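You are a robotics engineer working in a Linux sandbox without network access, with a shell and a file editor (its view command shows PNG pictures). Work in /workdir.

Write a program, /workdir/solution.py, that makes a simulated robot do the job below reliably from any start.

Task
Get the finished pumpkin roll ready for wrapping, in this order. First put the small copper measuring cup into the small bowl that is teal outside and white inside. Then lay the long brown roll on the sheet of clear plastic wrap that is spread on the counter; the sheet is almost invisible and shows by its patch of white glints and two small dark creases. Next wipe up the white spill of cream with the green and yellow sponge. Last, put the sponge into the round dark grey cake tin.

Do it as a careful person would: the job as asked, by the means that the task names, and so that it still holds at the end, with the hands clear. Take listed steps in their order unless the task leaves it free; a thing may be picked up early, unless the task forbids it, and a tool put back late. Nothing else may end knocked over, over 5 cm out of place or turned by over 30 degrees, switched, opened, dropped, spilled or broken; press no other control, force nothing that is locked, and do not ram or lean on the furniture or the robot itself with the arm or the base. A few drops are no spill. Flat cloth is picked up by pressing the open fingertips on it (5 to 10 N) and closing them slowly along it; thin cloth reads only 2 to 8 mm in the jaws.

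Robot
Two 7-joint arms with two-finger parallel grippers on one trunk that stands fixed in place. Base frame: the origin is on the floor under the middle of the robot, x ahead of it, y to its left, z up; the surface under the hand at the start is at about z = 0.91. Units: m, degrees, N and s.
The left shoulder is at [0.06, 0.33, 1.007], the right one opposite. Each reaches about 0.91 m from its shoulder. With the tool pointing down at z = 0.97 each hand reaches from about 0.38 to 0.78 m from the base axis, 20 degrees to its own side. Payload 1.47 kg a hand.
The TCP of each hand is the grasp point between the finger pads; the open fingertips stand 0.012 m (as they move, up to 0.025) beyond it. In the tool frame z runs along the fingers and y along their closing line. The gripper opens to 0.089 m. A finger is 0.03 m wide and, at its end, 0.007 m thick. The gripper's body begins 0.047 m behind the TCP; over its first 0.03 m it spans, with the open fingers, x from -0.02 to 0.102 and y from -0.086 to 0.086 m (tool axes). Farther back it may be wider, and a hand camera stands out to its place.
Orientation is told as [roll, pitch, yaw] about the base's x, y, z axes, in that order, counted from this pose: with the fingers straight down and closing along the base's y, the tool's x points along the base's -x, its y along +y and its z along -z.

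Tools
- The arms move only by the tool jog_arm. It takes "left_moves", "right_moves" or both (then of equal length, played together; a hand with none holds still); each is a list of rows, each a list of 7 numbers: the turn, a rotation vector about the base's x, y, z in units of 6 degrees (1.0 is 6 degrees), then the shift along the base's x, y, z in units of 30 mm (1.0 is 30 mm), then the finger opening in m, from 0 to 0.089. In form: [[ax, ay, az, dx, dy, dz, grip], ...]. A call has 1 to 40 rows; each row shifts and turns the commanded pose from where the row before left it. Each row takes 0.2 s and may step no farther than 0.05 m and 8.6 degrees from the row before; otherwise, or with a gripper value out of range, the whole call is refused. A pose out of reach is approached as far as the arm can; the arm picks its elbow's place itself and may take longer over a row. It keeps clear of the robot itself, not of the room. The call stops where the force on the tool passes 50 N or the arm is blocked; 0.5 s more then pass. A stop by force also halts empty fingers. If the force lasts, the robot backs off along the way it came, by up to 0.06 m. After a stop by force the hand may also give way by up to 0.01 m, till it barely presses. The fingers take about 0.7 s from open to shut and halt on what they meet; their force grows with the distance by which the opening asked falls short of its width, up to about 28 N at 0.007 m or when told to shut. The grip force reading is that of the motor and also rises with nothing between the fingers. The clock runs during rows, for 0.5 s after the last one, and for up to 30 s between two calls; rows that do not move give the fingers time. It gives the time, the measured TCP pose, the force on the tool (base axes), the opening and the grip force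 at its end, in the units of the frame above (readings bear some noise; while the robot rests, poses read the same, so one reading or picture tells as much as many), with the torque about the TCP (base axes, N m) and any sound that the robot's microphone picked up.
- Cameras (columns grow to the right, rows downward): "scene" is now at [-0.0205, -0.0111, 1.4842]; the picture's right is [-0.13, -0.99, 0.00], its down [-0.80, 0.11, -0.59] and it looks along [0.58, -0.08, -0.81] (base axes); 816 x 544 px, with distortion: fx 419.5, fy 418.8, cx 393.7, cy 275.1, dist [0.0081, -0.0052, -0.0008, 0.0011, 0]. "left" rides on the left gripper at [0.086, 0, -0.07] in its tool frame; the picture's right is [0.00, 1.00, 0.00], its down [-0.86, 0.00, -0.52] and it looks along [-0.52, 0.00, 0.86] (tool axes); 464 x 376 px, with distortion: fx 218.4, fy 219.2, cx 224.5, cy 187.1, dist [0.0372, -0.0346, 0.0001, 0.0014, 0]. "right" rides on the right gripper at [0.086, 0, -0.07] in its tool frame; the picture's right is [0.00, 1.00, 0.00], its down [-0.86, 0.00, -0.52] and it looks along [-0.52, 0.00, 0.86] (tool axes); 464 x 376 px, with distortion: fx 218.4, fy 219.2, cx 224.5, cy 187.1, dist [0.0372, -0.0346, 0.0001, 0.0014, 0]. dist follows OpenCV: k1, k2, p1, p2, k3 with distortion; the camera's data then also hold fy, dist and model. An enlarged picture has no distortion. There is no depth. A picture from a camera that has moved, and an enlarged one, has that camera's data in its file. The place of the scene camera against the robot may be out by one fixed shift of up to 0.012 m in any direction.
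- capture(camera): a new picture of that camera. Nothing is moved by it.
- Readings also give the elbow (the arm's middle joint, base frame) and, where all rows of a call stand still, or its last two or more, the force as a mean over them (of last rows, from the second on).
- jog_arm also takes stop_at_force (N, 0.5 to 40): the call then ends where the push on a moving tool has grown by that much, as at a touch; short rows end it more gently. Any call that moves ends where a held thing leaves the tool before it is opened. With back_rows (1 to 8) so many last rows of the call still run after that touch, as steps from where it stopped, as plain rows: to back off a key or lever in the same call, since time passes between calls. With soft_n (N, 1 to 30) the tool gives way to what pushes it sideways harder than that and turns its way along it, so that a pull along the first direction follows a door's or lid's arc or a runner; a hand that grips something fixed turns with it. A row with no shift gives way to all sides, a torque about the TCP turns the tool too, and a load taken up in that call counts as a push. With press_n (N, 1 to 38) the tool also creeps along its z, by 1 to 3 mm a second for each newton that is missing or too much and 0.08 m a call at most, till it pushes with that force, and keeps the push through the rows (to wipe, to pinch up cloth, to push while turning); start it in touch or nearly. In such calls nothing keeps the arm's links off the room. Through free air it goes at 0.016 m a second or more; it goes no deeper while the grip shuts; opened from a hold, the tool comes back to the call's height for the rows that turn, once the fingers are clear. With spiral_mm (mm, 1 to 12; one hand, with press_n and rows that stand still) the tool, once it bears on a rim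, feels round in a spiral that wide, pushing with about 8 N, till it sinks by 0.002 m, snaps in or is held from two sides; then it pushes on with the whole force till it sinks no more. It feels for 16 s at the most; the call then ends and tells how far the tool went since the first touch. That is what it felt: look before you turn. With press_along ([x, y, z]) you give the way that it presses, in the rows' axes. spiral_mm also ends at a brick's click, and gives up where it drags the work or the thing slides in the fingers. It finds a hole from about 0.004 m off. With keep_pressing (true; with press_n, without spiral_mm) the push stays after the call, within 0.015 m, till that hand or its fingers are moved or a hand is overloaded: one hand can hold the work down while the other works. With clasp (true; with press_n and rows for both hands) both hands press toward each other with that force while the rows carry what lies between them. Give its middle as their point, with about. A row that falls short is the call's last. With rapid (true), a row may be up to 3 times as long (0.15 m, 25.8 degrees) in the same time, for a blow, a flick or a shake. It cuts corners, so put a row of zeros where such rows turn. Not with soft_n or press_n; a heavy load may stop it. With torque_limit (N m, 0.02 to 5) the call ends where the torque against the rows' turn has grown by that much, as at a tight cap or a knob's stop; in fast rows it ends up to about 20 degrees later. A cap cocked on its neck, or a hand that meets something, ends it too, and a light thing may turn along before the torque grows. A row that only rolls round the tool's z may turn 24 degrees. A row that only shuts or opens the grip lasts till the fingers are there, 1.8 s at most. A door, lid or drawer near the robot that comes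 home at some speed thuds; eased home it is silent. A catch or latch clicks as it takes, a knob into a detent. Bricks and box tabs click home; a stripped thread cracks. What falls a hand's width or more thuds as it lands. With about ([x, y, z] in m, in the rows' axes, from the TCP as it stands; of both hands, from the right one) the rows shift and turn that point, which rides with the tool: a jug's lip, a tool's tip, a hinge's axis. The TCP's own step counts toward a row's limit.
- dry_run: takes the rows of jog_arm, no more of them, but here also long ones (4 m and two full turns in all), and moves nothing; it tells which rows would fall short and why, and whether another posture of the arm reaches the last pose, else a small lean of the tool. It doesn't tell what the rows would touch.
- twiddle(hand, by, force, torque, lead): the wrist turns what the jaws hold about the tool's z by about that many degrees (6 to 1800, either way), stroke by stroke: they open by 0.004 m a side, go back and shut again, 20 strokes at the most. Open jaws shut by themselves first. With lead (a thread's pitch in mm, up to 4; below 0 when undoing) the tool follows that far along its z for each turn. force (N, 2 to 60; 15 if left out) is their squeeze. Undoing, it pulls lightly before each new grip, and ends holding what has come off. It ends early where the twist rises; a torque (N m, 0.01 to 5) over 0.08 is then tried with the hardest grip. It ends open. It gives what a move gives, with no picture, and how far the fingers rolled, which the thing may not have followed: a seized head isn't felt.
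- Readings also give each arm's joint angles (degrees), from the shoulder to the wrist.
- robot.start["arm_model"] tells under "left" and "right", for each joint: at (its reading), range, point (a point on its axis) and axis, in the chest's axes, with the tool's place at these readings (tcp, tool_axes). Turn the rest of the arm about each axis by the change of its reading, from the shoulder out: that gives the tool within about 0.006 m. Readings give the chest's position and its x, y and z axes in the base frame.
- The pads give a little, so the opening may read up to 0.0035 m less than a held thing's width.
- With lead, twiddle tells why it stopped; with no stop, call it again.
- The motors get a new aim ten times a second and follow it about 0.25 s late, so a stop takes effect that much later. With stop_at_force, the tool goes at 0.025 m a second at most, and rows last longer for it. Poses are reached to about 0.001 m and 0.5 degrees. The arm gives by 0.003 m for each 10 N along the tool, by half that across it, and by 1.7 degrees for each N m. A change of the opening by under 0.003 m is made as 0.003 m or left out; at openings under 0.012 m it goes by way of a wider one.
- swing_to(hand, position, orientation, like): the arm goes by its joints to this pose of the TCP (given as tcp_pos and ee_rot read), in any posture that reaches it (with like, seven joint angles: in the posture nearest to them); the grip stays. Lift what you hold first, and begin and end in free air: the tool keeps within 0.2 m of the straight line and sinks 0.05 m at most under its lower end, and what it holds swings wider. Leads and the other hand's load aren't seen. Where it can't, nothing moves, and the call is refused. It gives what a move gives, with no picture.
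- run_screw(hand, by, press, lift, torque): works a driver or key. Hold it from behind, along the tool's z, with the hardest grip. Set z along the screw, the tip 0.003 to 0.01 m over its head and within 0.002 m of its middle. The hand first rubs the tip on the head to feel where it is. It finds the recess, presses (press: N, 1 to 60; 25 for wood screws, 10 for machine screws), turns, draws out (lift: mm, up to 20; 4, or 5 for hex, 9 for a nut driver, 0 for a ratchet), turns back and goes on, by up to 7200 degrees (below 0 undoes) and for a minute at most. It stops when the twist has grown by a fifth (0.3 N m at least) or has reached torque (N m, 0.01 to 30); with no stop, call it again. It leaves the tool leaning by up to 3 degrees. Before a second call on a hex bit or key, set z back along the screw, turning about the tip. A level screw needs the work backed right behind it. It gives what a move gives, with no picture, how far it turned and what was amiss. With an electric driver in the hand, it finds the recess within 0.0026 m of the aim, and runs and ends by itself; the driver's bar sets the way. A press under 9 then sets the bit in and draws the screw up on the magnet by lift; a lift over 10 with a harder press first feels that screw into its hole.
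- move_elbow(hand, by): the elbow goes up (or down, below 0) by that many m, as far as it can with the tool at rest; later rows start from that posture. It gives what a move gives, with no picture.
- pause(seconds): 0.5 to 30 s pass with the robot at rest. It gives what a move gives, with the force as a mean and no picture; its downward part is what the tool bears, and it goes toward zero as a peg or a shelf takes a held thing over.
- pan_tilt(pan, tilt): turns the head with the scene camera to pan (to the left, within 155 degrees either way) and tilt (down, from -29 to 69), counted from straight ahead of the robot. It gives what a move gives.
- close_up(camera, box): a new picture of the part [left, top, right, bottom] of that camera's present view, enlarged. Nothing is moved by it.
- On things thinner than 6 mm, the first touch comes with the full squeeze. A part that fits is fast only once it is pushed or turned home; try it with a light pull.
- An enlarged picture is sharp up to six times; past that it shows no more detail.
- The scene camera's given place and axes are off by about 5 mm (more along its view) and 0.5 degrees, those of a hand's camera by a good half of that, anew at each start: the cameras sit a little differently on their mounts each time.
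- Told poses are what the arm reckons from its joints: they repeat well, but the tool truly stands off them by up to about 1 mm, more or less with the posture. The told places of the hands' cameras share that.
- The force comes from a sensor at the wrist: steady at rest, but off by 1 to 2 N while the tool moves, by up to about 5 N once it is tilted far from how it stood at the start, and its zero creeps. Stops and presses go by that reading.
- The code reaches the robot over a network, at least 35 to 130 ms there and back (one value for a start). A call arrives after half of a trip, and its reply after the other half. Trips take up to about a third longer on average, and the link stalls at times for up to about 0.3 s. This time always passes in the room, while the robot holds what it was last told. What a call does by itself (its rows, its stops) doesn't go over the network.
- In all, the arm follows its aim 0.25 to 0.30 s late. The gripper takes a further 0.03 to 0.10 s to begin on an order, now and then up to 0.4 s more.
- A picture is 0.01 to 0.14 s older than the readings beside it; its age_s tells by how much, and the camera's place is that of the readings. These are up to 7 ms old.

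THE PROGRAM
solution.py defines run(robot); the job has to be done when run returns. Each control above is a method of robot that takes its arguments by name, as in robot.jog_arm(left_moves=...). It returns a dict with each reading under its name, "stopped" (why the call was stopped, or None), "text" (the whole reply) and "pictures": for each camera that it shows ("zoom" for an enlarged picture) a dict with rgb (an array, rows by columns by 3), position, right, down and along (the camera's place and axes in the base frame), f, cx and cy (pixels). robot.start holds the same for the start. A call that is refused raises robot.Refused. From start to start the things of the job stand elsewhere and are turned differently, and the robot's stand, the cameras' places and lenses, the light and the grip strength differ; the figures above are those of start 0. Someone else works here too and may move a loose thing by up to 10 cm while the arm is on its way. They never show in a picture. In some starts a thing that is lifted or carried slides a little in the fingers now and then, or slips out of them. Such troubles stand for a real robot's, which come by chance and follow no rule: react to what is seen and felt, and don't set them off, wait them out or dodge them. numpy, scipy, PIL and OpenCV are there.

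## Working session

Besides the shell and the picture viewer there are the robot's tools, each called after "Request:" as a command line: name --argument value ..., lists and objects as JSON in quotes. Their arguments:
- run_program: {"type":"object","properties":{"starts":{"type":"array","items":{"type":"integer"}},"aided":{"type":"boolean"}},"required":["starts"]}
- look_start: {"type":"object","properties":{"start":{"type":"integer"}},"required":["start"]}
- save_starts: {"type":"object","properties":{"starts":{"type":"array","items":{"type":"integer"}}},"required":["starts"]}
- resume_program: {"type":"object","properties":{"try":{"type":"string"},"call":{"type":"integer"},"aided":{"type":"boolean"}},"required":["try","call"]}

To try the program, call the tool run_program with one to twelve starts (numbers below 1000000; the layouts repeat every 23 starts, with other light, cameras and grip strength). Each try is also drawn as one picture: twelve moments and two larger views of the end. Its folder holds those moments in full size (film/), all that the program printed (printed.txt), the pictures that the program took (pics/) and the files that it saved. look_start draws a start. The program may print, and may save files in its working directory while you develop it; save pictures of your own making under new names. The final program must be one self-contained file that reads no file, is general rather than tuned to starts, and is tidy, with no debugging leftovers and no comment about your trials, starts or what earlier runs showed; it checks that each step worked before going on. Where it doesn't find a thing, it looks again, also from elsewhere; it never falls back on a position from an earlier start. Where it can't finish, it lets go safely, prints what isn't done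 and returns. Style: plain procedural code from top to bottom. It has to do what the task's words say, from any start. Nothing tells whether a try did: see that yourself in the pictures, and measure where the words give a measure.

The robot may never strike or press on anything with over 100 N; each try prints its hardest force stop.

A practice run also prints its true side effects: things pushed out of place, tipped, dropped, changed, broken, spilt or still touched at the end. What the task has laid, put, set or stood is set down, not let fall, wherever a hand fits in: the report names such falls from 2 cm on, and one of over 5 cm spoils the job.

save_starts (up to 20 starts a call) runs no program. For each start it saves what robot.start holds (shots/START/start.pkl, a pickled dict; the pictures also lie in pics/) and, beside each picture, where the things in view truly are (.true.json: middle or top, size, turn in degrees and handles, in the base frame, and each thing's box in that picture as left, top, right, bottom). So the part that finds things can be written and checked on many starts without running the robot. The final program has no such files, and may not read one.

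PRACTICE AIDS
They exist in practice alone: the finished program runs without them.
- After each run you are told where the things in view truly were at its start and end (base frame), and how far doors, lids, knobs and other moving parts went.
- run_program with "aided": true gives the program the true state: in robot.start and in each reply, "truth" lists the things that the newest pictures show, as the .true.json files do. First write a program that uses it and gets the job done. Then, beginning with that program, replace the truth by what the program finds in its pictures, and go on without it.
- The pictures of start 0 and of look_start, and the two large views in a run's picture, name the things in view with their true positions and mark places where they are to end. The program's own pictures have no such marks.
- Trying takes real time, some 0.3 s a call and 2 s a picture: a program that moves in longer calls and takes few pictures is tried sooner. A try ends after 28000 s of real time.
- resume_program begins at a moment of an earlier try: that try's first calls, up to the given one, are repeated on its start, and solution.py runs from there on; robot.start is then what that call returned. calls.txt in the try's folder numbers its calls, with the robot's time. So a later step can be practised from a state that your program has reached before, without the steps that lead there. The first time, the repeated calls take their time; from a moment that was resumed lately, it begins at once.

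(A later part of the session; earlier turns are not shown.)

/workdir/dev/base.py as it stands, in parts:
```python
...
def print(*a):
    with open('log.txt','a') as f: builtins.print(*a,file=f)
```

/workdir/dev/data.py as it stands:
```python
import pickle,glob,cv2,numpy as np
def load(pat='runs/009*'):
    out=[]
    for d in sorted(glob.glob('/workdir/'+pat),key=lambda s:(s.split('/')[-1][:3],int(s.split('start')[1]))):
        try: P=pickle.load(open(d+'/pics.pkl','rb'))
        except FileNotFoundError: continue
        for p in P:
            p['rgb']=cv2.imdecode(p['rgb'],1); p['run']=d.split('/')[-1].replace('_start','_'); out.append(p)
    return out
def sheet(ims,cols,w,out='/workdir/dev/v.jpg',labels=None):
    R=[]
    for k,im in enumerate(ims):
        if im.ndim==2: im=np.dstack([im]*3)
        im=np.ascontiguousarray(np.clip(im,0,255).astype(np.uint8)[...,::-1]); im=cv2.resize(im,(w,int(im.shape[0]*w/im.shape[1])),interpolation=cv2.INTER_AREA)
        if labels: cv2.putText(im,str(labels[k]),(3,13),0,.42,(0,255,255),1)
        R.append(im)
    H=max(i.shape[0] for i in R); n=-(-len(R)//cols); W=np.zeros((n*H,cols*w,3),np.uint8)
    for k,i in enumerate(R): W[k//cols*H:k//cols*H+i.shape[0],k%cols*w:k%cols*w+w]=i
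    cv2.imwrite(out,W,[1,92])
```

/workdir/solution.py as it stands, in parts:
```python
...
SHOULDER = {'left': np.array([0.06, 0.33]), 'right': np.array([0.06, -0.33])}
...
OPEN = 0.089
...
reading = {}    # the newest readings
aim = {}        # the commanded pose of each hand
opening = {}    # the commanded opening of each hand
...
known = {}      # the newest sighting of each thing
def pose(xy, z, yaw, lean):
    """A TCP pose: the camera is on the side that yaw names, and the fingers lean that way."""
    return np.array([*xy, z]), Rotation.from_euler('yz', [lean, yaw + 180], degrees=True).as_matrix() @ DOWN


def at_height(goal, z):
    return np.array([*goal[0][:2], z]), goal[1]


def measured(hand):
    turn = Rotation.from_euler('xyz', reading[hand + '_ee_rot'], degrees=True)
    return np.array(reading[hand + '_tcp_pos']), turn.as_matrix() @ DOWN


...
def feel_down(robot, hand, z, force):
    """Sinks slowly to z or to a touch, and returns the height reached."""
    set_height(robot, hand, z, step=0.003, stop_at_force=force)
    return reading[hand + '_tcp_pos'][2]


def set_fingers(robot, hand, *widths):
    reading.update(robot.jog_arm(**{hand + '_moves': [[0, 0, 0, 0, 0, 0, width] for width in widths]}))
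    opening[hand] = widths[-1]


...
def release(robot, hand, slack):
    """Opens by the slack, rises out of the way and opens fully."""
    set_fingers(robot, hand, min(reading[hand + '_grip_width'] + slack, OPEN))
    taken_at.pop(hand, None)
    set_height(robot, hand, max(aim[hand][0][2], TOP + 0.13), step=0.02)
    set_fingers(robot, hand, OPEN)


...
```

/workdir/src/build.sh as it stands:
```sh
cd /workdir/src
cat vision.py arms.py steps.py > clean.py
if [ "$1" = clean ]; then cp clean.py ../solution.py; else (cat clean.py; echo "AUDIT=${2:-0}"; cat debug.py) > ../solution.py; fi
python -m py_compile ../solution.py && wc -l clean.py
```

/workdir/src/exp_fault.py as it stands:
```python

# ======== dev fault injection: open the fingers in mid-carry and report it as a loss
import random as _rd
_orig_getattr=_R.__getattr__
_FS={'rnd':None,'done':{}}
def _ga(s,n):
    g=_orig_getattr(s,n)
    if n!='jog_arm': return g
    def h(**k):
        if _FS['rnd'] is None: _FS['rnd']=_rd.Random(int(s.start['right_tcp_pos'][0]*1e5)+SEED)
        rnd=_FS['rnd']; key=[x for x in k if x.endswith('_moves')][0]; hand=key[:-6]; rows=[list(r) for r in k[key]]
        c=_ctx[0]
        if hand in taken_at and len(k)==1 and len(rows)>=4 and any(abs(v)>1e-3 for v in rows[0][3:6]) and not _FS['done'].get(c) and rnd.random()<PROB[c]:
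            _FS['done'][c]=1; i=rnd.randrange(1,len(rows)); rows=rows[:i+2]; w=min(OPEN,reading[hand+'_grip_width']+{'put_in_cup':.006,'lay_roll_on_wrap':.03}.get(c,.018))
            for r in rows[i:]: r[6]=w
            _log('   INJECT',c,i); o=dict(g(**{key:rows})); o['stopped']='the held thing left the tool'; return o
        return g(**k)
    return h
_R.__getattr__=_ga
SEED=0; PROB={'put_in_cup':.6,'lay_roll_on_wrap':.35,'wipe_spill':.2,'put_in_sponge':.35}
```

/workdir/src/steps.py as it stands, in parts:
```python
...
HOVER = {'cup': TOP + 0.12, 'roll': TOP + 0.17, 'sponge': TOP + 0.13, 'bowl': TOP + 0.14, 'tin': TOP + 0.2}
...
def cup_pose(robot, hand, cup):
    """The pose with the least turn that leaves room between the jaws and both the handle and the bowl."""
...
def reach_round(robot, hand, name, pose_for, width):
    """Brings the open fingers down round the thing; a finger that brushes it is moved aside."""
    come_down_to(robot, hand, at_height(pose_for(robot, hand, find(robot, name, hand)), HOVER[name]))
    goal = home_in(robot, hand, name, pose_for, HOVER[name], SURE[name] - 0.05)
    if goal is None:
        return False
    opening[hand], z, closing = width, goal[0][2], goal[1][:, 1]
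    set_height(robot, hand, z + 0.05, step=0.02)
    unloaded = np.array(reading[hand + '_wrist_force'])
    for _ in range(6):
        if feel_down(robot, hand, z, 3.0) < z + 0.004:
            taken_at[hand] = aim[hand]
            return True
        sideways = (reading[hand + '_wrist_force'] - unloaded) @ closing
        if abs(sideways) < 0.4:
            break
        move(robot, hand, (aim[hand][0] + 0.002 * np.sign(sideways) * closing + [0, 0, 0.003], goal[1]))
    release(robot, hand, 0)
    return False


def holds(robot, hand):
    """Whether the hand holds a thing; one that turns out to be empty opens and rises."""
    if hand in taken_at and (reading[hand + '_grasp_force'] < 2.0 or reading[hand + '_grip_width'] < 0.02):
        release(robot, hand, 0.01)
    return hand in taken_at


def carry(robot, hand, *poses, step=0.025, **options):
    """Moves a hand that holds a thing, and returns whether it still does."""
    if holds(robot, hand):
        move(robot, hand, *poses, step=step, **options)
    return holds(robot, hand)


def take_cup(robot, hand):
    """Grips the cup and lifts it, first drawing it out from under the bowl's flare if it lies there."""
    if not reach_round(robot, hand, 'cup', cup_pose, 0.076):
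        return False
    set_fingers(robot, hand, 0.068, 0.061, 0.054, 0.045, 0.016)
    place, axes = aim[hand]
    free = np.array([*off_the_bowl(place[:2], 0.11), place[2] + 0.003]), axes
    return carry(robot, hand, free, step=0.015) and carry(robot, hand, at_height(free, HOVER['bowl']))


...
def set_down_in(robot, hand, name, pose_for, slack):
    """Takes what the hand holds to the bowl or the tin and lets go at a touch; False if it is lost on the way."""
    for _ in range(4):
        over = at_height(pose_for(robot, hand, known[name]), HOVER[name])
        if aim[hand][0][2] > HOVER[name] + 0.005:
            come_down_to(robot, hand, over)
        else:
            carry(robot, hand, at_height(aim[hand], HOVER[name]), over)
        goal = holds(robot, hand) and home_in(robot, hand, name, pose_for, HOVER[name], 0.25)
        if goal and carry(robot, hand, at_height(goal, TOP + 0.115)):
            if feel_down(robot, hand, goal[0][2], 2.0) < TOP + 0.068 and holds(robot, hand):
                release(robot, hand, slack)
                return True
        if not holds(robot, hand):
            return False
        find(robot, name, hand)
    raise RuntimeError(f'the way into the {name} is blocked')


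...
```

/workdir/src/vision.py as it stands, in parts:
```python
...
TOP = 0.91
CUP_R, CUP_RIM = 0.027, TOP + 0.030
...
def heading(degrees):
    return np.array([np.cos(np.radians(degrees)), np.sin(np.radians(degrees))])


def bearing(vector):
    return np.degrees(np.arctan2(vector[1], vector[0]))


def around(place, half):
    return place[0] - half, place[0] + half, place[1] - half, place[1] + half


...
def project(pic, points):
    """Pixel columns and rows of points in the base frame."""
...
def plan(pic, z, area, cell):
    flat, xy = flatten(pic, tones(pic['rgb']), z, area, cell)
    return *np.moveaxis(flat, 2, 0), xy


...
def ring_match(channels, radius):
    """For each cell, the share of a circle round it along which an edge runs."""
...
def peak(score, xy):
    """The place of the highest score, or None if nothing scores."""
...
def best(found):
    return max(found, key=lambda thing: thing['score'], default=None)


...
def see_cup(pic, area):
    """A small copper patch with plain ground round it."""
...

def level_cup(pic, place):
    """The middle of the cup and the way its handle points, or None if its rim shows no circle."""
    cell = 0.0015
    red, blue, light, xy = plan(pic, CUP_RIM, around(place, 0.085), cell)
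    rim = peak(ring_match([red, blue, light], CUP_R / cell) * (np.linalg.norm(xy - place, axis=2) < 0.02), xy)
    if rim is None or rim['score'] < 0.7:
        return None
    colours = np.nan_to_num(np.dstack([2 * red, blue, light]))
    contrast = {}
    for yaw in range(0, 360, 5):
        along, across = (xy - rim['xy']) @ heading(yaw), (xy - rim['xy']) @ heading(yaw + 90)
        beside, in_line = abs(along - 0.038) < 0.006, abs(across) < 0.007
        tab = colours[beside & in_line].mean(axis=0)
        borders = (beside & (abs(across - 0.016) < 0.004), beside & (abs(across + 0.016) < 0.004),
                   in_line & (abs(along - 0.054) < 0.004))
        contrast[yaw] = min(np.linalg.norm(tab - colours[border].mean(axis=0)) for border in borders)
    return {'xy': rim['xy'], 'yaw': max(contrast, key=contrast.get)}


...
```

View /workdir/runs/018_start101/film.png

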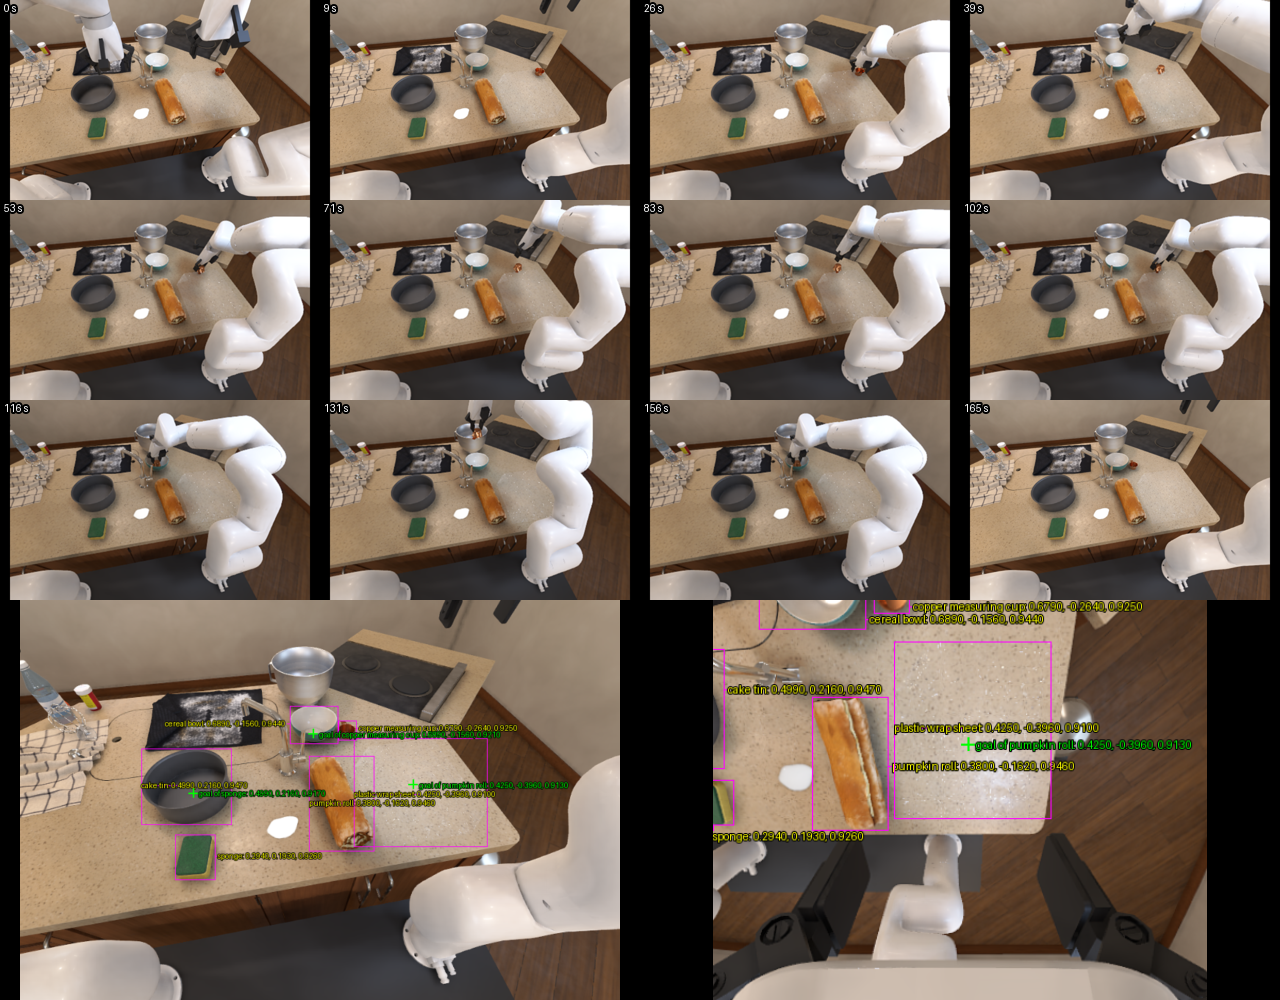

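```bash
cd /workdir; cut -c1-170 runs/018_start101/log.txt | sed -n '96,150p' | grep -v "travel\|see bowl"; grep -h "^cup" runs/017*/printed.txt | sed 's/bowl.*//' | cut -c1-130 | awk '$5>20'
```

```text
99 109.9 set_down_in/carry r [0.693, -0.156, 1.051] [0, 20, -164] F [0.0, -0.4, -0.4] w 0.0415 27.4  
103 111.0 set_down_in/home_in r [0.694, -0.154, 1.051] [0, 20, -164] F [0.2, -0.1, -0.3] w 0.0415 27.3  
104 112.0 set_down_in/carry r [0.694, -0.154, 1.026] [0, 20, -164] F [-0.1, 0.0, -0.8] w 0.0415 27.3  
105 116.3 feel_down/set_height r [0.695, -0.154, 0.981] [0, 20, -164] F [0.5, -0.3, 0.0] w 0.0415 27.0 STOP stopped in row 18 (right hand): the force on the tool changed 
112 123.2 set_down_in/come_down_to r [0.693, -0.154, 1.049] [0, 20, -165] F [0.3, 0.4, -0.9] w 0.0415 27.5  
116 124.4 set_down_in/home_in r [0.693, -0.155, 1.05] [0, 20, -165] F [0.0, 0.1, -0.2] w 0.0415 27.1  
117 125.2 set_down_in/carry r [0.693, -0.156, 1.026] [0, 20, -165] F [0.0, -0.1, 0.2] w 0.0415 27.4  
118 129.2 feel_down/set_height r [0.693, -0.156, 0.981] [0, 20, -165] F [0.5, -0.5, 0.2] w 0.0415 27.6 STOP stopped in row 17 (right hand): the force on the tool changed 
125 136.3 set_down_in/come_down_to r [0.691, -0.157, 1.05] [0, 20, -165] F [-0.5, -0.1, -0.7] w 0.0412 26.0  
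129 137.5 set_down_in/home_in r [0.692, -0.156, 1.05] [0, 20, -165] F [-0.1, 0.0, -0.3] w 0.0412 26.1  
130 138.5 set_down_in/carry r [0.692, -0.156, 1.025] [0, 20, -165] F [-0.1, -0.1, -0.6] w 0.0412 27.3  
131 142.6 feel_down/set_height r [0.693, -0.157, 0.981] [0, 20, -165] F [0.4, -0.6, 0.0] w 0.0412 25.9 STOP stopped in row 17 (right hand): the force on the tool changed 
138 149.8 set_down_in/come_down_to r [0.692, -0.156, 1.05] [0, 20, -165] F [-0.2, -0.1, -0.6] w 0.0412 26.0  
142 151.0 set_down_in/home_in r [0.693, -0.157, 1.05] [0, 20, -165] F [-0.1, -0.1, -0.3] w 0.0412 26.1  
143 151.9 set_down_in/carry r [0.694, -0.156, 1.026] [0, 20, -165] F [-0.3, 0.2, -0.9] w 0.0412 26.2  
144 156.0 feel_down/set_height r [0.694, -0.156, 0.98] [0, 20, -165] F [0.1, -0.7, 0.4] w 0.0412 25.9 STOP stopped in row 17 (right hand): the force on the tool changed b
   TRUTH copper measuring cup [0.682, -0.152, 1.143] -> [0.601, -0.263, 0.945] 93
   TRUTH copper measuring cup [0.601, -0.263, 0.945] -> [0.679, -0.264, 0.925] 0
148 161.2 release/set_fingers r [0.484, -0.214, 1.199] [0, 31, -165] F [-0.1, 0.0, 0.0] w 0.0403 0.0  
149 162.0 release/set_height r [0.484, -0.214, 1.199] [0, 31, -165] F [-0.1, -0.2, -0.2] w 0.0403 0.0  
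150 163.2 release/set_fingers r [0.484, -0.214, 1.199] [0, 31, -165] F [-0.1, -0.1, 0.0] w 0.0883 0.1  
152 165.4 clear_hands/park r [0.421, -0.363, 1.329] [0, 10, 180] F [-0.2, -0.2, -0.1] w 0.0883 0.0  
cup [0.687, -0.36, 0.925] 180 gap 0.148 reach True [0, 15, 177] w 0.05 20.2 lift True 
cup [0.567, -0.365, 0.925] 180 gap 0.186 reach True [0, 15, 176] w 0.0519 20.6 lift False 
cup [0.484, -0.295, 0.93] 73 gap 0.196 reach True [0, 15, -176] w 0.0281 27.7 lift True 
cup [0.528, -0.246, 1.182] 80 gap 0.151 reach False [0, 15, -164] 
cup [0.526, -0.246, 1.182] 80 gap 0.152 reach False [0, 15, -130] 
cup [0.526, -0.247, 1.183] 80 gap 0.154 a place is out of reach of the right hand
cup [0.594, -0.203, 0.934] 39 gap 0.092 reach True [0, 0, 174] w 0.0739 27.5 lift True 
cup [0.686, -0.217, 0.938] 168 gap 0.009 reach True [0, 15, 170] w 0.0509 26.8 lift True 
cup [0.561, -0.392, 0.925] 180 gap 0.131 reach True [0, 15, 173] w 0.048 21.7 lift True 
cup [0.573, -0.262, 0.925] 180 gap 0.193 reach True [0, 15, 177] w 0.0492 20.8 lift True 
cup [0.534, -0.316, 0.925] 180 gap 0.210 reach True [0, 15, -147] w 0.0496 25.8 lift True 
cup [0.532, -0.272, 0.925] 180 gap 0.177 reach True [0, 15, -173] w 0.0503 27.3 lift True 
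cup [0.655, -0.141, 0.936] 174 gap 0.005 reach True [0, 15, -162] w 0.05 26.2 lift False 
cup [0.571, -0.245, 0.934] 73 gap 0.181 reach True [0, 15, -171] w 0.0536 23.9 lift True 
cup [0.584, -0.142, 0.941] 73 gap 0.096 reach True [0, 0, -160] w 0.0283 25.0 lift True 
cup [0.38, -0.238, 0.932] 73 gap 0.323 reach True [0, 15, -164] w 0.0557 24.4 lift True 
cup [0.589, -0.189, 0.925] 180 gap 0.117 reach True [0, 15, -125] w 0.0492 24.8 lift True 
cup [0.43, -0.258, 0.925] 180 gap 0.282 reach True [0, 15, -138] w 0.0492 23.1 lift True 
cup [0.509, -0.196, 0.925] 180 gap 0.182 reach True [0, 15, -163] w 0.05 24.5 lift True 
```

```bash
cd /workdir; cat > dev/t19.py <<'E'
from ev import *
from vision import *
P=[p for p in load('runs/018_start101') if p['tag'] in('home_in','find') and p['cam']=='right']
P=[p for p in P if p['tag']=='home_in' or p['want'][0][0]=='cup']
sheet([p['rgb'][40:340,60:400] for p in P[:2]+P[3:6]+P[-7:-4]],4,340,labels=[str(p['n'])+p['tag'] for p in P[:2]+P[3:6]+P[-7:-4]])
print([t for k,t in P[0]['all'].items() if 'cup' in k])
E
cd dev; python t19.py
```

```text
[{'name': 'copper measuring cup', 'centre': [0.549, -0.528, 0.925], 'size': [0.074, 0.056, 0.03], 'yaw': 158.0, 'tilt': 0, 'foot_top_z': [0.91, 0.94]}]
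```

View /workdir/dev/v.jpg

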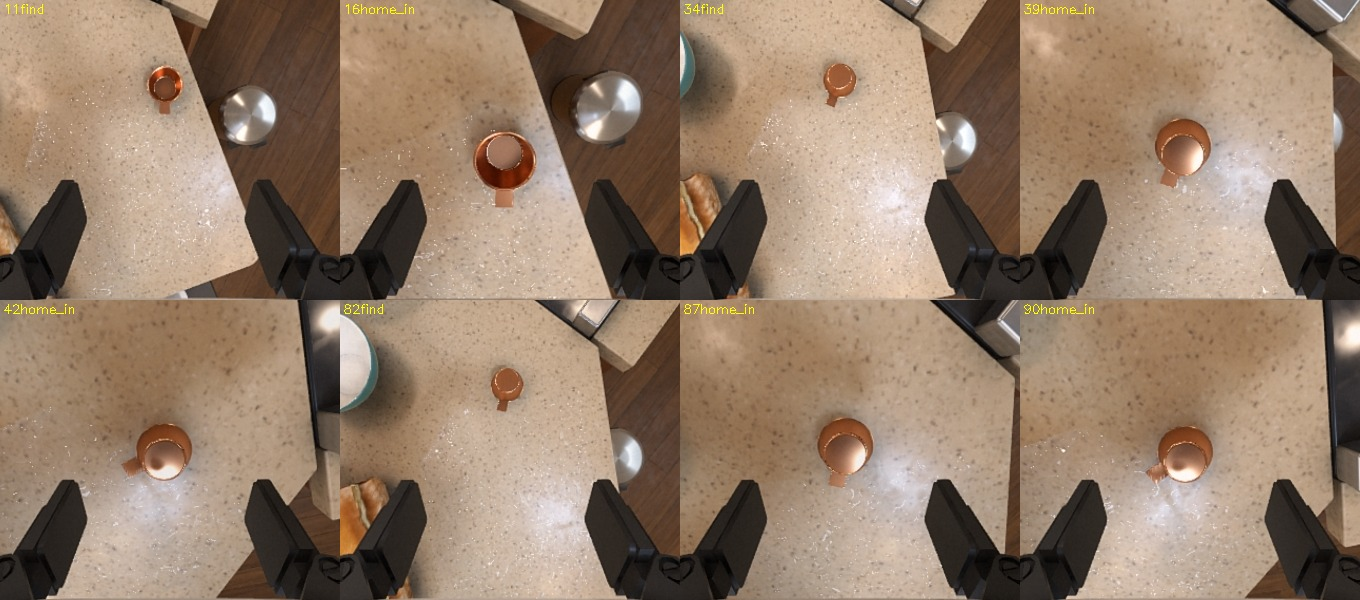

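```bash
cd /workdir; python - <<'E'
import glob,re
for f in sorted(glob.glob('runs/017*/log.txt')):
    L=[l for l in open(f) if re.match(r'\d+ [\d.]+ ',l)]
    for i,l in enumerate(L):
        m=re.search(r'_run/set_fingers r .*? \[([-\d, ]+)\] F (\[.*?\]) w ([\d.]+) ([\d.]+)',l)
        if m and .046<float(m[3])<.0525 and float(m[4])>15:
            print(f[9:18],re.search(r', ([\d.]+)\] \[',L[i-1])[1],m[1],m[2],[re.search(r' w ([\d.]+)',x)[1] for x in L[i:i+3]])
E
```

```text
start1003 0.943 0, 15, 177 [0.1, -0.1, 0.3] ['0.05', '0.0484', '0.0484']
start1003 0.944 0, 15, 176 [-0.2, -0.3, 0.4] ['0.0519', '0.0517', '0.0155']
start49/l 0.953 0, 15, 169 [-2.6, -0.5, 3.9] ['0.0509', '0.0493', '0.0419']
start50/l 0.944 0, 16, 173 [1.3, 3.6, 4.4] ['0.048', '0.048', '0.0424']
start50/l 0.943 0, 15, 177 [-0.1, -0.3, 2.5] ['0.0492', '0.0484', '0.042']
start53/l 0.944 0, 15, -147 [-2.2, -1.7, 3.6] ['0.0496', '0.0479', '0.0422']
start53/l 0.943 0, 15, -173 [0.1, -1.8, 0.7] ['0.0503', '0.0483', '0.0415']
start53/l 0.954 0, 15, -162 [-1.0, -2.0, 2.3] ['0.05', '0.0493', '0.016']
start54/l 0.944 0, 15, -125 [0.1, -0.2, 0.1] ['0.0492', '0.0492', '0.0492']
start54/l 0.943 0, 15, -138 [-1.5, 0.9, 3.4] ['0.0492', '0.0481', '0.0456']
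start54/l 0.943 0, 15, -163 [0.4, -0.1, 0.1] ['0.05', '0.05', '0.0409']
```

```bash
cd /workdir; cat > dev/t20.py <<'E'
from ev import *
from vision import *
P=[p for pat in('runs/017*','runs/018*','runs/016_start1003') for p in load(pat) if p['tag'] in('home_in','find') and any(w[0]=='cup' for w in p.get('want',[]))]
def rim(pic,place,z,R):
    cell=.0015; red, blue, light, xy = plan(pic, z, around(place, 0.085), cell)
    return peak(ring_match([red, blue, light], R / cell) * (np.linalg.norm(xy - place, axis=2) < 0.02), xy) or dict(xy=place,score=0)
rows={}
for p in P:
    t=[t for k,t in p['all'].items() if 'cup' in k][0]
    if not .9<t['centre'][2]<.95: continue
    kind='up' if t['tilt']<20 else 'down' if t['tilt']>160 else 'side'
    c=np.array(t['centre'][:2])-(.009*heading(t['yaw']) if kind!='side' else 0)
    u,v=project(p,np.array(t['centre']))
    if not(120<u<340 and 60<v<260): continue
    s=see_cup(p,around(c,.06))
    if not s: continue
    a,b,d=rim(p,s['xy'],CUP_RIM,CUP_R),rim(p,s['xy'],TOP+.002,CUP_R),rim(p,s['xy'],CUP_RIM,.0195)
    rows.setdefault((kind,p['tag'],t['centre'][2]>.931 and kind!='side'),[]).append([a['score'],b['score'],d['score'],*(np.linalg.norm(x['xy']-c)*1e3 for x in(a,b,d,s))])
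np.set_printoptions(precision=2,suppress=True,linewidth=150)
for k,v in sorted(rows.items()):
    v=np.array(v); print(k,len(v)); print('  min',v.min(0)); print('  med',np.median(v,0)); print('  max',v.max(0))
    print('  b-a',np.sort(v[:,1]-v[:,0])[[0,len(v)//2,-1]])
E
cd dev; python t20.py
```

```text
('down', 'find', False) 29
  min [0.74 0.6  0.48 1.48 1.24 0.97 0.75]
  med [0.84 0.85 0.62 6.98 4.62 4.73 6.64]
  max [ 0.93  0.9   0.74 12.59  7.25 10.44 12.11]
  b-a [-0.14  0.    0.06]
('down', 'find', True) 4
  min [0.85 0.76 0.62 1.03 8.   8.05 2.06]
  med [0.85 0.77 0.75 2.94 9.22 8.65 3.14]
  max [ 0.88  0.79  0.85  4.87 11.54  8.79  4.24]
  b-a [-0.09 -0.09 -0.08]
('down', 'home_in', False) 15
  min [0.47 0.67 0.63 6.99 1.93 2.03 3.36]
  med [ 0.64  0.73  0.69 11.26  4.2   5.25  8.06]
  max [ 0.72  0.83  0.79 12.78  6.83  9.11 11.05]
  b-a [-0.05  0.08  0.29]
('down', 'home_in', True) 2
  min [0.75 0.64 0.79 6.9  2.31 1.71 6.31]
  med [0.81 0.72 0.8  7.22 3.64 4.1  7.31]
  max [0.87 0.81 0.81 7.55 4.97 6.5  8.31]
  b-a [-0.1  -0.06 -0.06]
('side', 'find', False) 17
  min [0.17 0.21 0.27 6.99 4.06 4.55 5.74]
  med [ 0.49  0.47  0.55 12.63 11.52 12.96 13.18]
  max [ 0.88  0.87  0.67 39.02 20.95 36.34 24.27]
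  b-a [-0.07 -0.    0.13]
('side', 'home_in', False) 5
  min [0.17 0.18 0.3  9.96 5.98 6.91 5.9 ]
  med [ 0.39  0.4   0.45 16.81 19.33 22.88 16.49]
  max [ 0.51  0.5   0.67 35.64 36.51 29.59 19.8 ]
  b-a [-0.08 -0.02  0.1 ]
('up', 'find', False) 30
  min [0.83 0.79 0.63 0.64 1.09 2.83 0.61]
  med [0.9  0.89 0.73 2.9  4.13 7.49 3.29]
  max [ 0.94  0.93  0.79 10.48 12.01 17.95  9.89]
  b-a [-0.14 -0.    0.03]
('up', 'find', True) 23
  min [0.87 0.65 0.58 2.52 8.77 1.21 1.99]
  med [ 0.93  0.77  0.63  5.98 14.88  4.27  5.97]
  max [ 0.95  0.91  0.73  8.75 22.3   9.73  9.85]
  b-a [-0.28 -0.16 -0.04]
('up', 'home_in', False) 19
  min [0.86 0.56 0.55 0.28 5.74 6.02 0.61]
  med [ 0.91  0.75  0.64  3.43 11.04 11.74  3.71]
  max [ 0.95  0.84  0.78  7.08 14.35 17.97  6.83]
  b-a [-0.37 -0.16 -0.06]
('up', 'home_in', True) 11
  min [0.78 0.54 0.64 0.84 9.64 8.64 1.08]
  med [ 0.85  0.59  0.67  2.39 13.63 11.25  1.98]
  max [ 0.92  0.64  0.74  4.45 15.88 12.9   5.43]
  b-a [-0.33 -0.28 -0.19]
```

```bash
cd /workdir; python - <<'E'
def sub(s,a,b):
    assert s.count(a)==1,(s.count(a),a); return s.replace(a,b)
s=open('src/vision.py').read()
a=s.index('def level_cup'); b=s.index('    contrast = {}')
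s=s[:a]+'''def level_cup(pic, place):
    """The middle of a cup that stands rim up or rim down and the way its handle points, or None."""
    cell, rims = 0.0015, []
    for z in (CUP_RIM, TOP + 0.002):
        red, blue, light, xy = plan(pic, z, around(place, 0.085), cell)
        rim = peak(ring_match([red, blue, light], CUP_R / cell) * (np.linalg.norm(xy - place, axis=2) < 0.02), xy)
        if rim and rim['score'] > 0.62:
            rims.append({**rim, 'colours': np.nan_to_num(np.dstack([2 * red, blue, light]))})
    if not rims:
        return None
    rim = best(rims)
'''+s[b:]
s=sub(s,"tab = colours[beside","tab = rim['colours'][beside")
s=sub(s,"tab - colours[border]","tab - rim['colours'][border]")
open('src/vision.py','w').write(s)
s=open('src/steps.py').read()
s=sub(s,"< TOP + 0.068 and holds","< TOP + 0.08 and holds")
open('src/steps.py','w').write(s)
E
cat > src/exp_cone.py <<'E'

def _tr(k): return [t for n,t in _T.items() if k in n][0]
def _run(robot):
    reading.update(robot.start); hand='right'
    for h in SHOULDER: aim[h],opening[h]=measured(h),OPEN
    known['bowl']={'xy':np.array([.69,-.156])}; known['cup']={'xy':np.array([.615,-.43])}
    for name,lean,dz in VAR:
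        def pf(robot,hand,cup):
            g=cup_pose(robot,hand,cup); return pose(g[0][:2],CUP_RIM+dz,bearing(g[1][:,0]),lean)
        try: ok=reach_round(robot,hand,'cup',pf,.076)
        except RuntimeError as e: print(e); break
        t=_tr('copper'); print(name,lean,dz,'tilt',t['tilt'],'err',np.round((known['cup']['xy']-t['centre'][:2]+.009*heading(t['yaw']))*1e3),ok,end=' ')
        if not ok: print(); continue
        if name=='floor':
            set_fingers(robot,hand,.064); z=feel_down(robot,hand,TOP+.01,2.0); print('z',z,end=' ')
        set_fingers(robot,hand,*([.068] if name!='floor' else []),.061,.054,.045,.016); W=lambda:print(reading[hand+'_grip_width'],end=' ')
        W(); print('Fz',reading[hand+'_wrist_force'][2],end=' '); p=aim[hand]
        if carry(robot,hand,at_height(p,p[0][2]+.02),step=.005): W()
        if carry(robot,hand,at_height(p,TOP+.075)): W()
        for k in range(2):
            if carry(robot,hand,(np.array([.45,-.4,TOP+.075]),p[1]),at_height(p,TOP+.075),step=.03): W()
        if holds(robot,hand): print('down at',feel_down(robot,hand,TOP+.02,2.0),end=' '); release(robot,hand,.02)
        else: print('LOST',end=' ')
        print()
VAR=[('a',15,.003),('b',0,.003),('floor',0,-.002),('high',0,.015),('floor',0,-.002),('b',0,.003),('a',15,.003),('high',0,.015),('low',15,-.003),('low',8,-.005)]
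E
sh src/build.sh dev; cat src/exp_cone.py >> solution.py; sed -n 25,29p runs/018_start101/calls.txt | cut -c1-100
```

```text
840 clean.py
25 33.2 s jog_arm
26 34.4 s jog_arm
27 34.5 s dry_run
28 36.2 s jog_arm
29 38.6 s jog_arm
```

Request:
resume_program --try "018_start101" --call 26 --aided true

```text
start 101: the program ran to its end; ended at 339 s after 243 calls; force stops 0; side effects: sponge was laid on the spill, not wiped over it; picture: runs/019_start101/film.png
truly, at the start (base frame, m): copper measuring cup middle [0.549, -0.528, 0.925], turned 158.0 degrees; cereal bowl middle [0.689, -0.156, 0.944], turned 178.0 degrees; pumpkin roll middle [0.38, -0.161, 0.946]; plastic wrap sheet middle [0.425, -0.396, 0.91], its own corners [[0.245, -0.245, 0.91], [0.312, -0.495, 0.91], [0.605, -0.545, 0.91], [0.536, -0.327, 0.91]], 96% lying open; sponge middle [0.294, 0.193, 0.926]; cake tin middle [0.499, 0.216, 0.947], turned -78.0 degrees; tap lever middle [0.545, -0.093, 0.967], turned to 0.0 degrees (shut 0.0, open 55.0)
truly, at the end (base frame, m): copper measuring cup middle [0.508, -0.389, 0.925], turned 83.0 degrees; cereal bowl middle [0.689, -0.156, 0.944], turned 178.0 degrees; pumpkin roll middle [0.38, -0.161, 0.946]; plastic wrap sheet middle [0.425, -0.396, 0.91], its own corners [[0.245, -0.245, 0.91], [0.312, -0.495, 0.91], [0.603, -0.545, 0.91], [0.536, -0.327, 0.91]], 96% lying open; sponge middle [0.294, 0.193, 0.926]; cake tin middle [0.499, 0.216, 0.947], turned -78.0 degrees; tap lever middle [0.545, -0.093, 0.967], turned to 0.0 degrees (shut 0.0, open 55.0)
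truly, parts that move: tap lever turns from 0 (shut) to 55 (open) degrees: 0 at the start, 0 to 0 on the way, 0 at the end
a 15 0.003 tilt 180 err [ 4. -2.] True 0.0484 Fz 4.0 0.0425 0.0425 0.0425 0.0425 down at 0.9586 
b 0 0.003 tilt 180 err [4. 1.] True 0.048 Fz 2.6 0.0415 0.0415 0.0415 0.0415 down at 0.9565 
floor 0 -0.002 tilt 180 err [4. 1.] True z 0.9313 0.0542 Fz 3.4 0.0437 0.0425 0.0415 0.0415 down at 0.9576 
high 0 0.015 tilt 180 err [4. 1.] True 0.0415 Fz 2.9 0.0415 0.0415 LOST 
floor 0 -0.002 tilt 180 err [3. 1.] True z 0.9313 0.0561 Fz 3.0 0.0561 0.0561 0.0561 0.0561 down at 0.9331 
b 0 0.003 tilt 180 err [3. 1.] True 0.0459 Fz 8.5 0.0418 0.0418 0.0418 0.0418 down at 0.9567 
a 15 0.003 tilt 180 err [ 3. -1.] True 0.0487 Fz 4.0 0.0425 0.0425 0.0425 0.0425 down at 0.9585 
high 0 0.015 tilt 180 err [3. 2.] True 0.0418 Fz 2.7 0.0418 0.0418 0.0418 LOST 
low 15 -0.003 tilt 180 err [ 4. -1.] True 0.0524 Fz 3.5 0.0418 0.0418 0.0418 LOST 
low 8 -0.005 tilt 180 err [2. 0.] True 0.0524 Fz 6.0 0.0418 0.0418 0.0418 0.0418 down at 0.9572
```

```bash
cd /workdir; python - <<'E'
def sub(s,a,b):
    assert s.count(a)==1,(s.count(a),a); return s.replace(a,b)
s=open('src/steps.py').read()
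s=sub(s,'''    return carry(robot, hand, free, step=0.015) and carry(robot, hand, at_height(free, HOVER['bowl']))
''','''    carry(robot, hand, free, at_height(free, place[2] + 0.022), step=0.005)
    return carry(robot, hand, at_height(free, HOVER['bowl']))
''')
s=sub(s,'''    for _ in range(6):
        hand = next(iter''','''    for _ in range(8):
        hand = next(iter''')
open('src/steps.py','w').write(s)
E
sh src/build.sh dev; cat src/exp_fault.py >> solution.py
```

```text
841 clean.py
```

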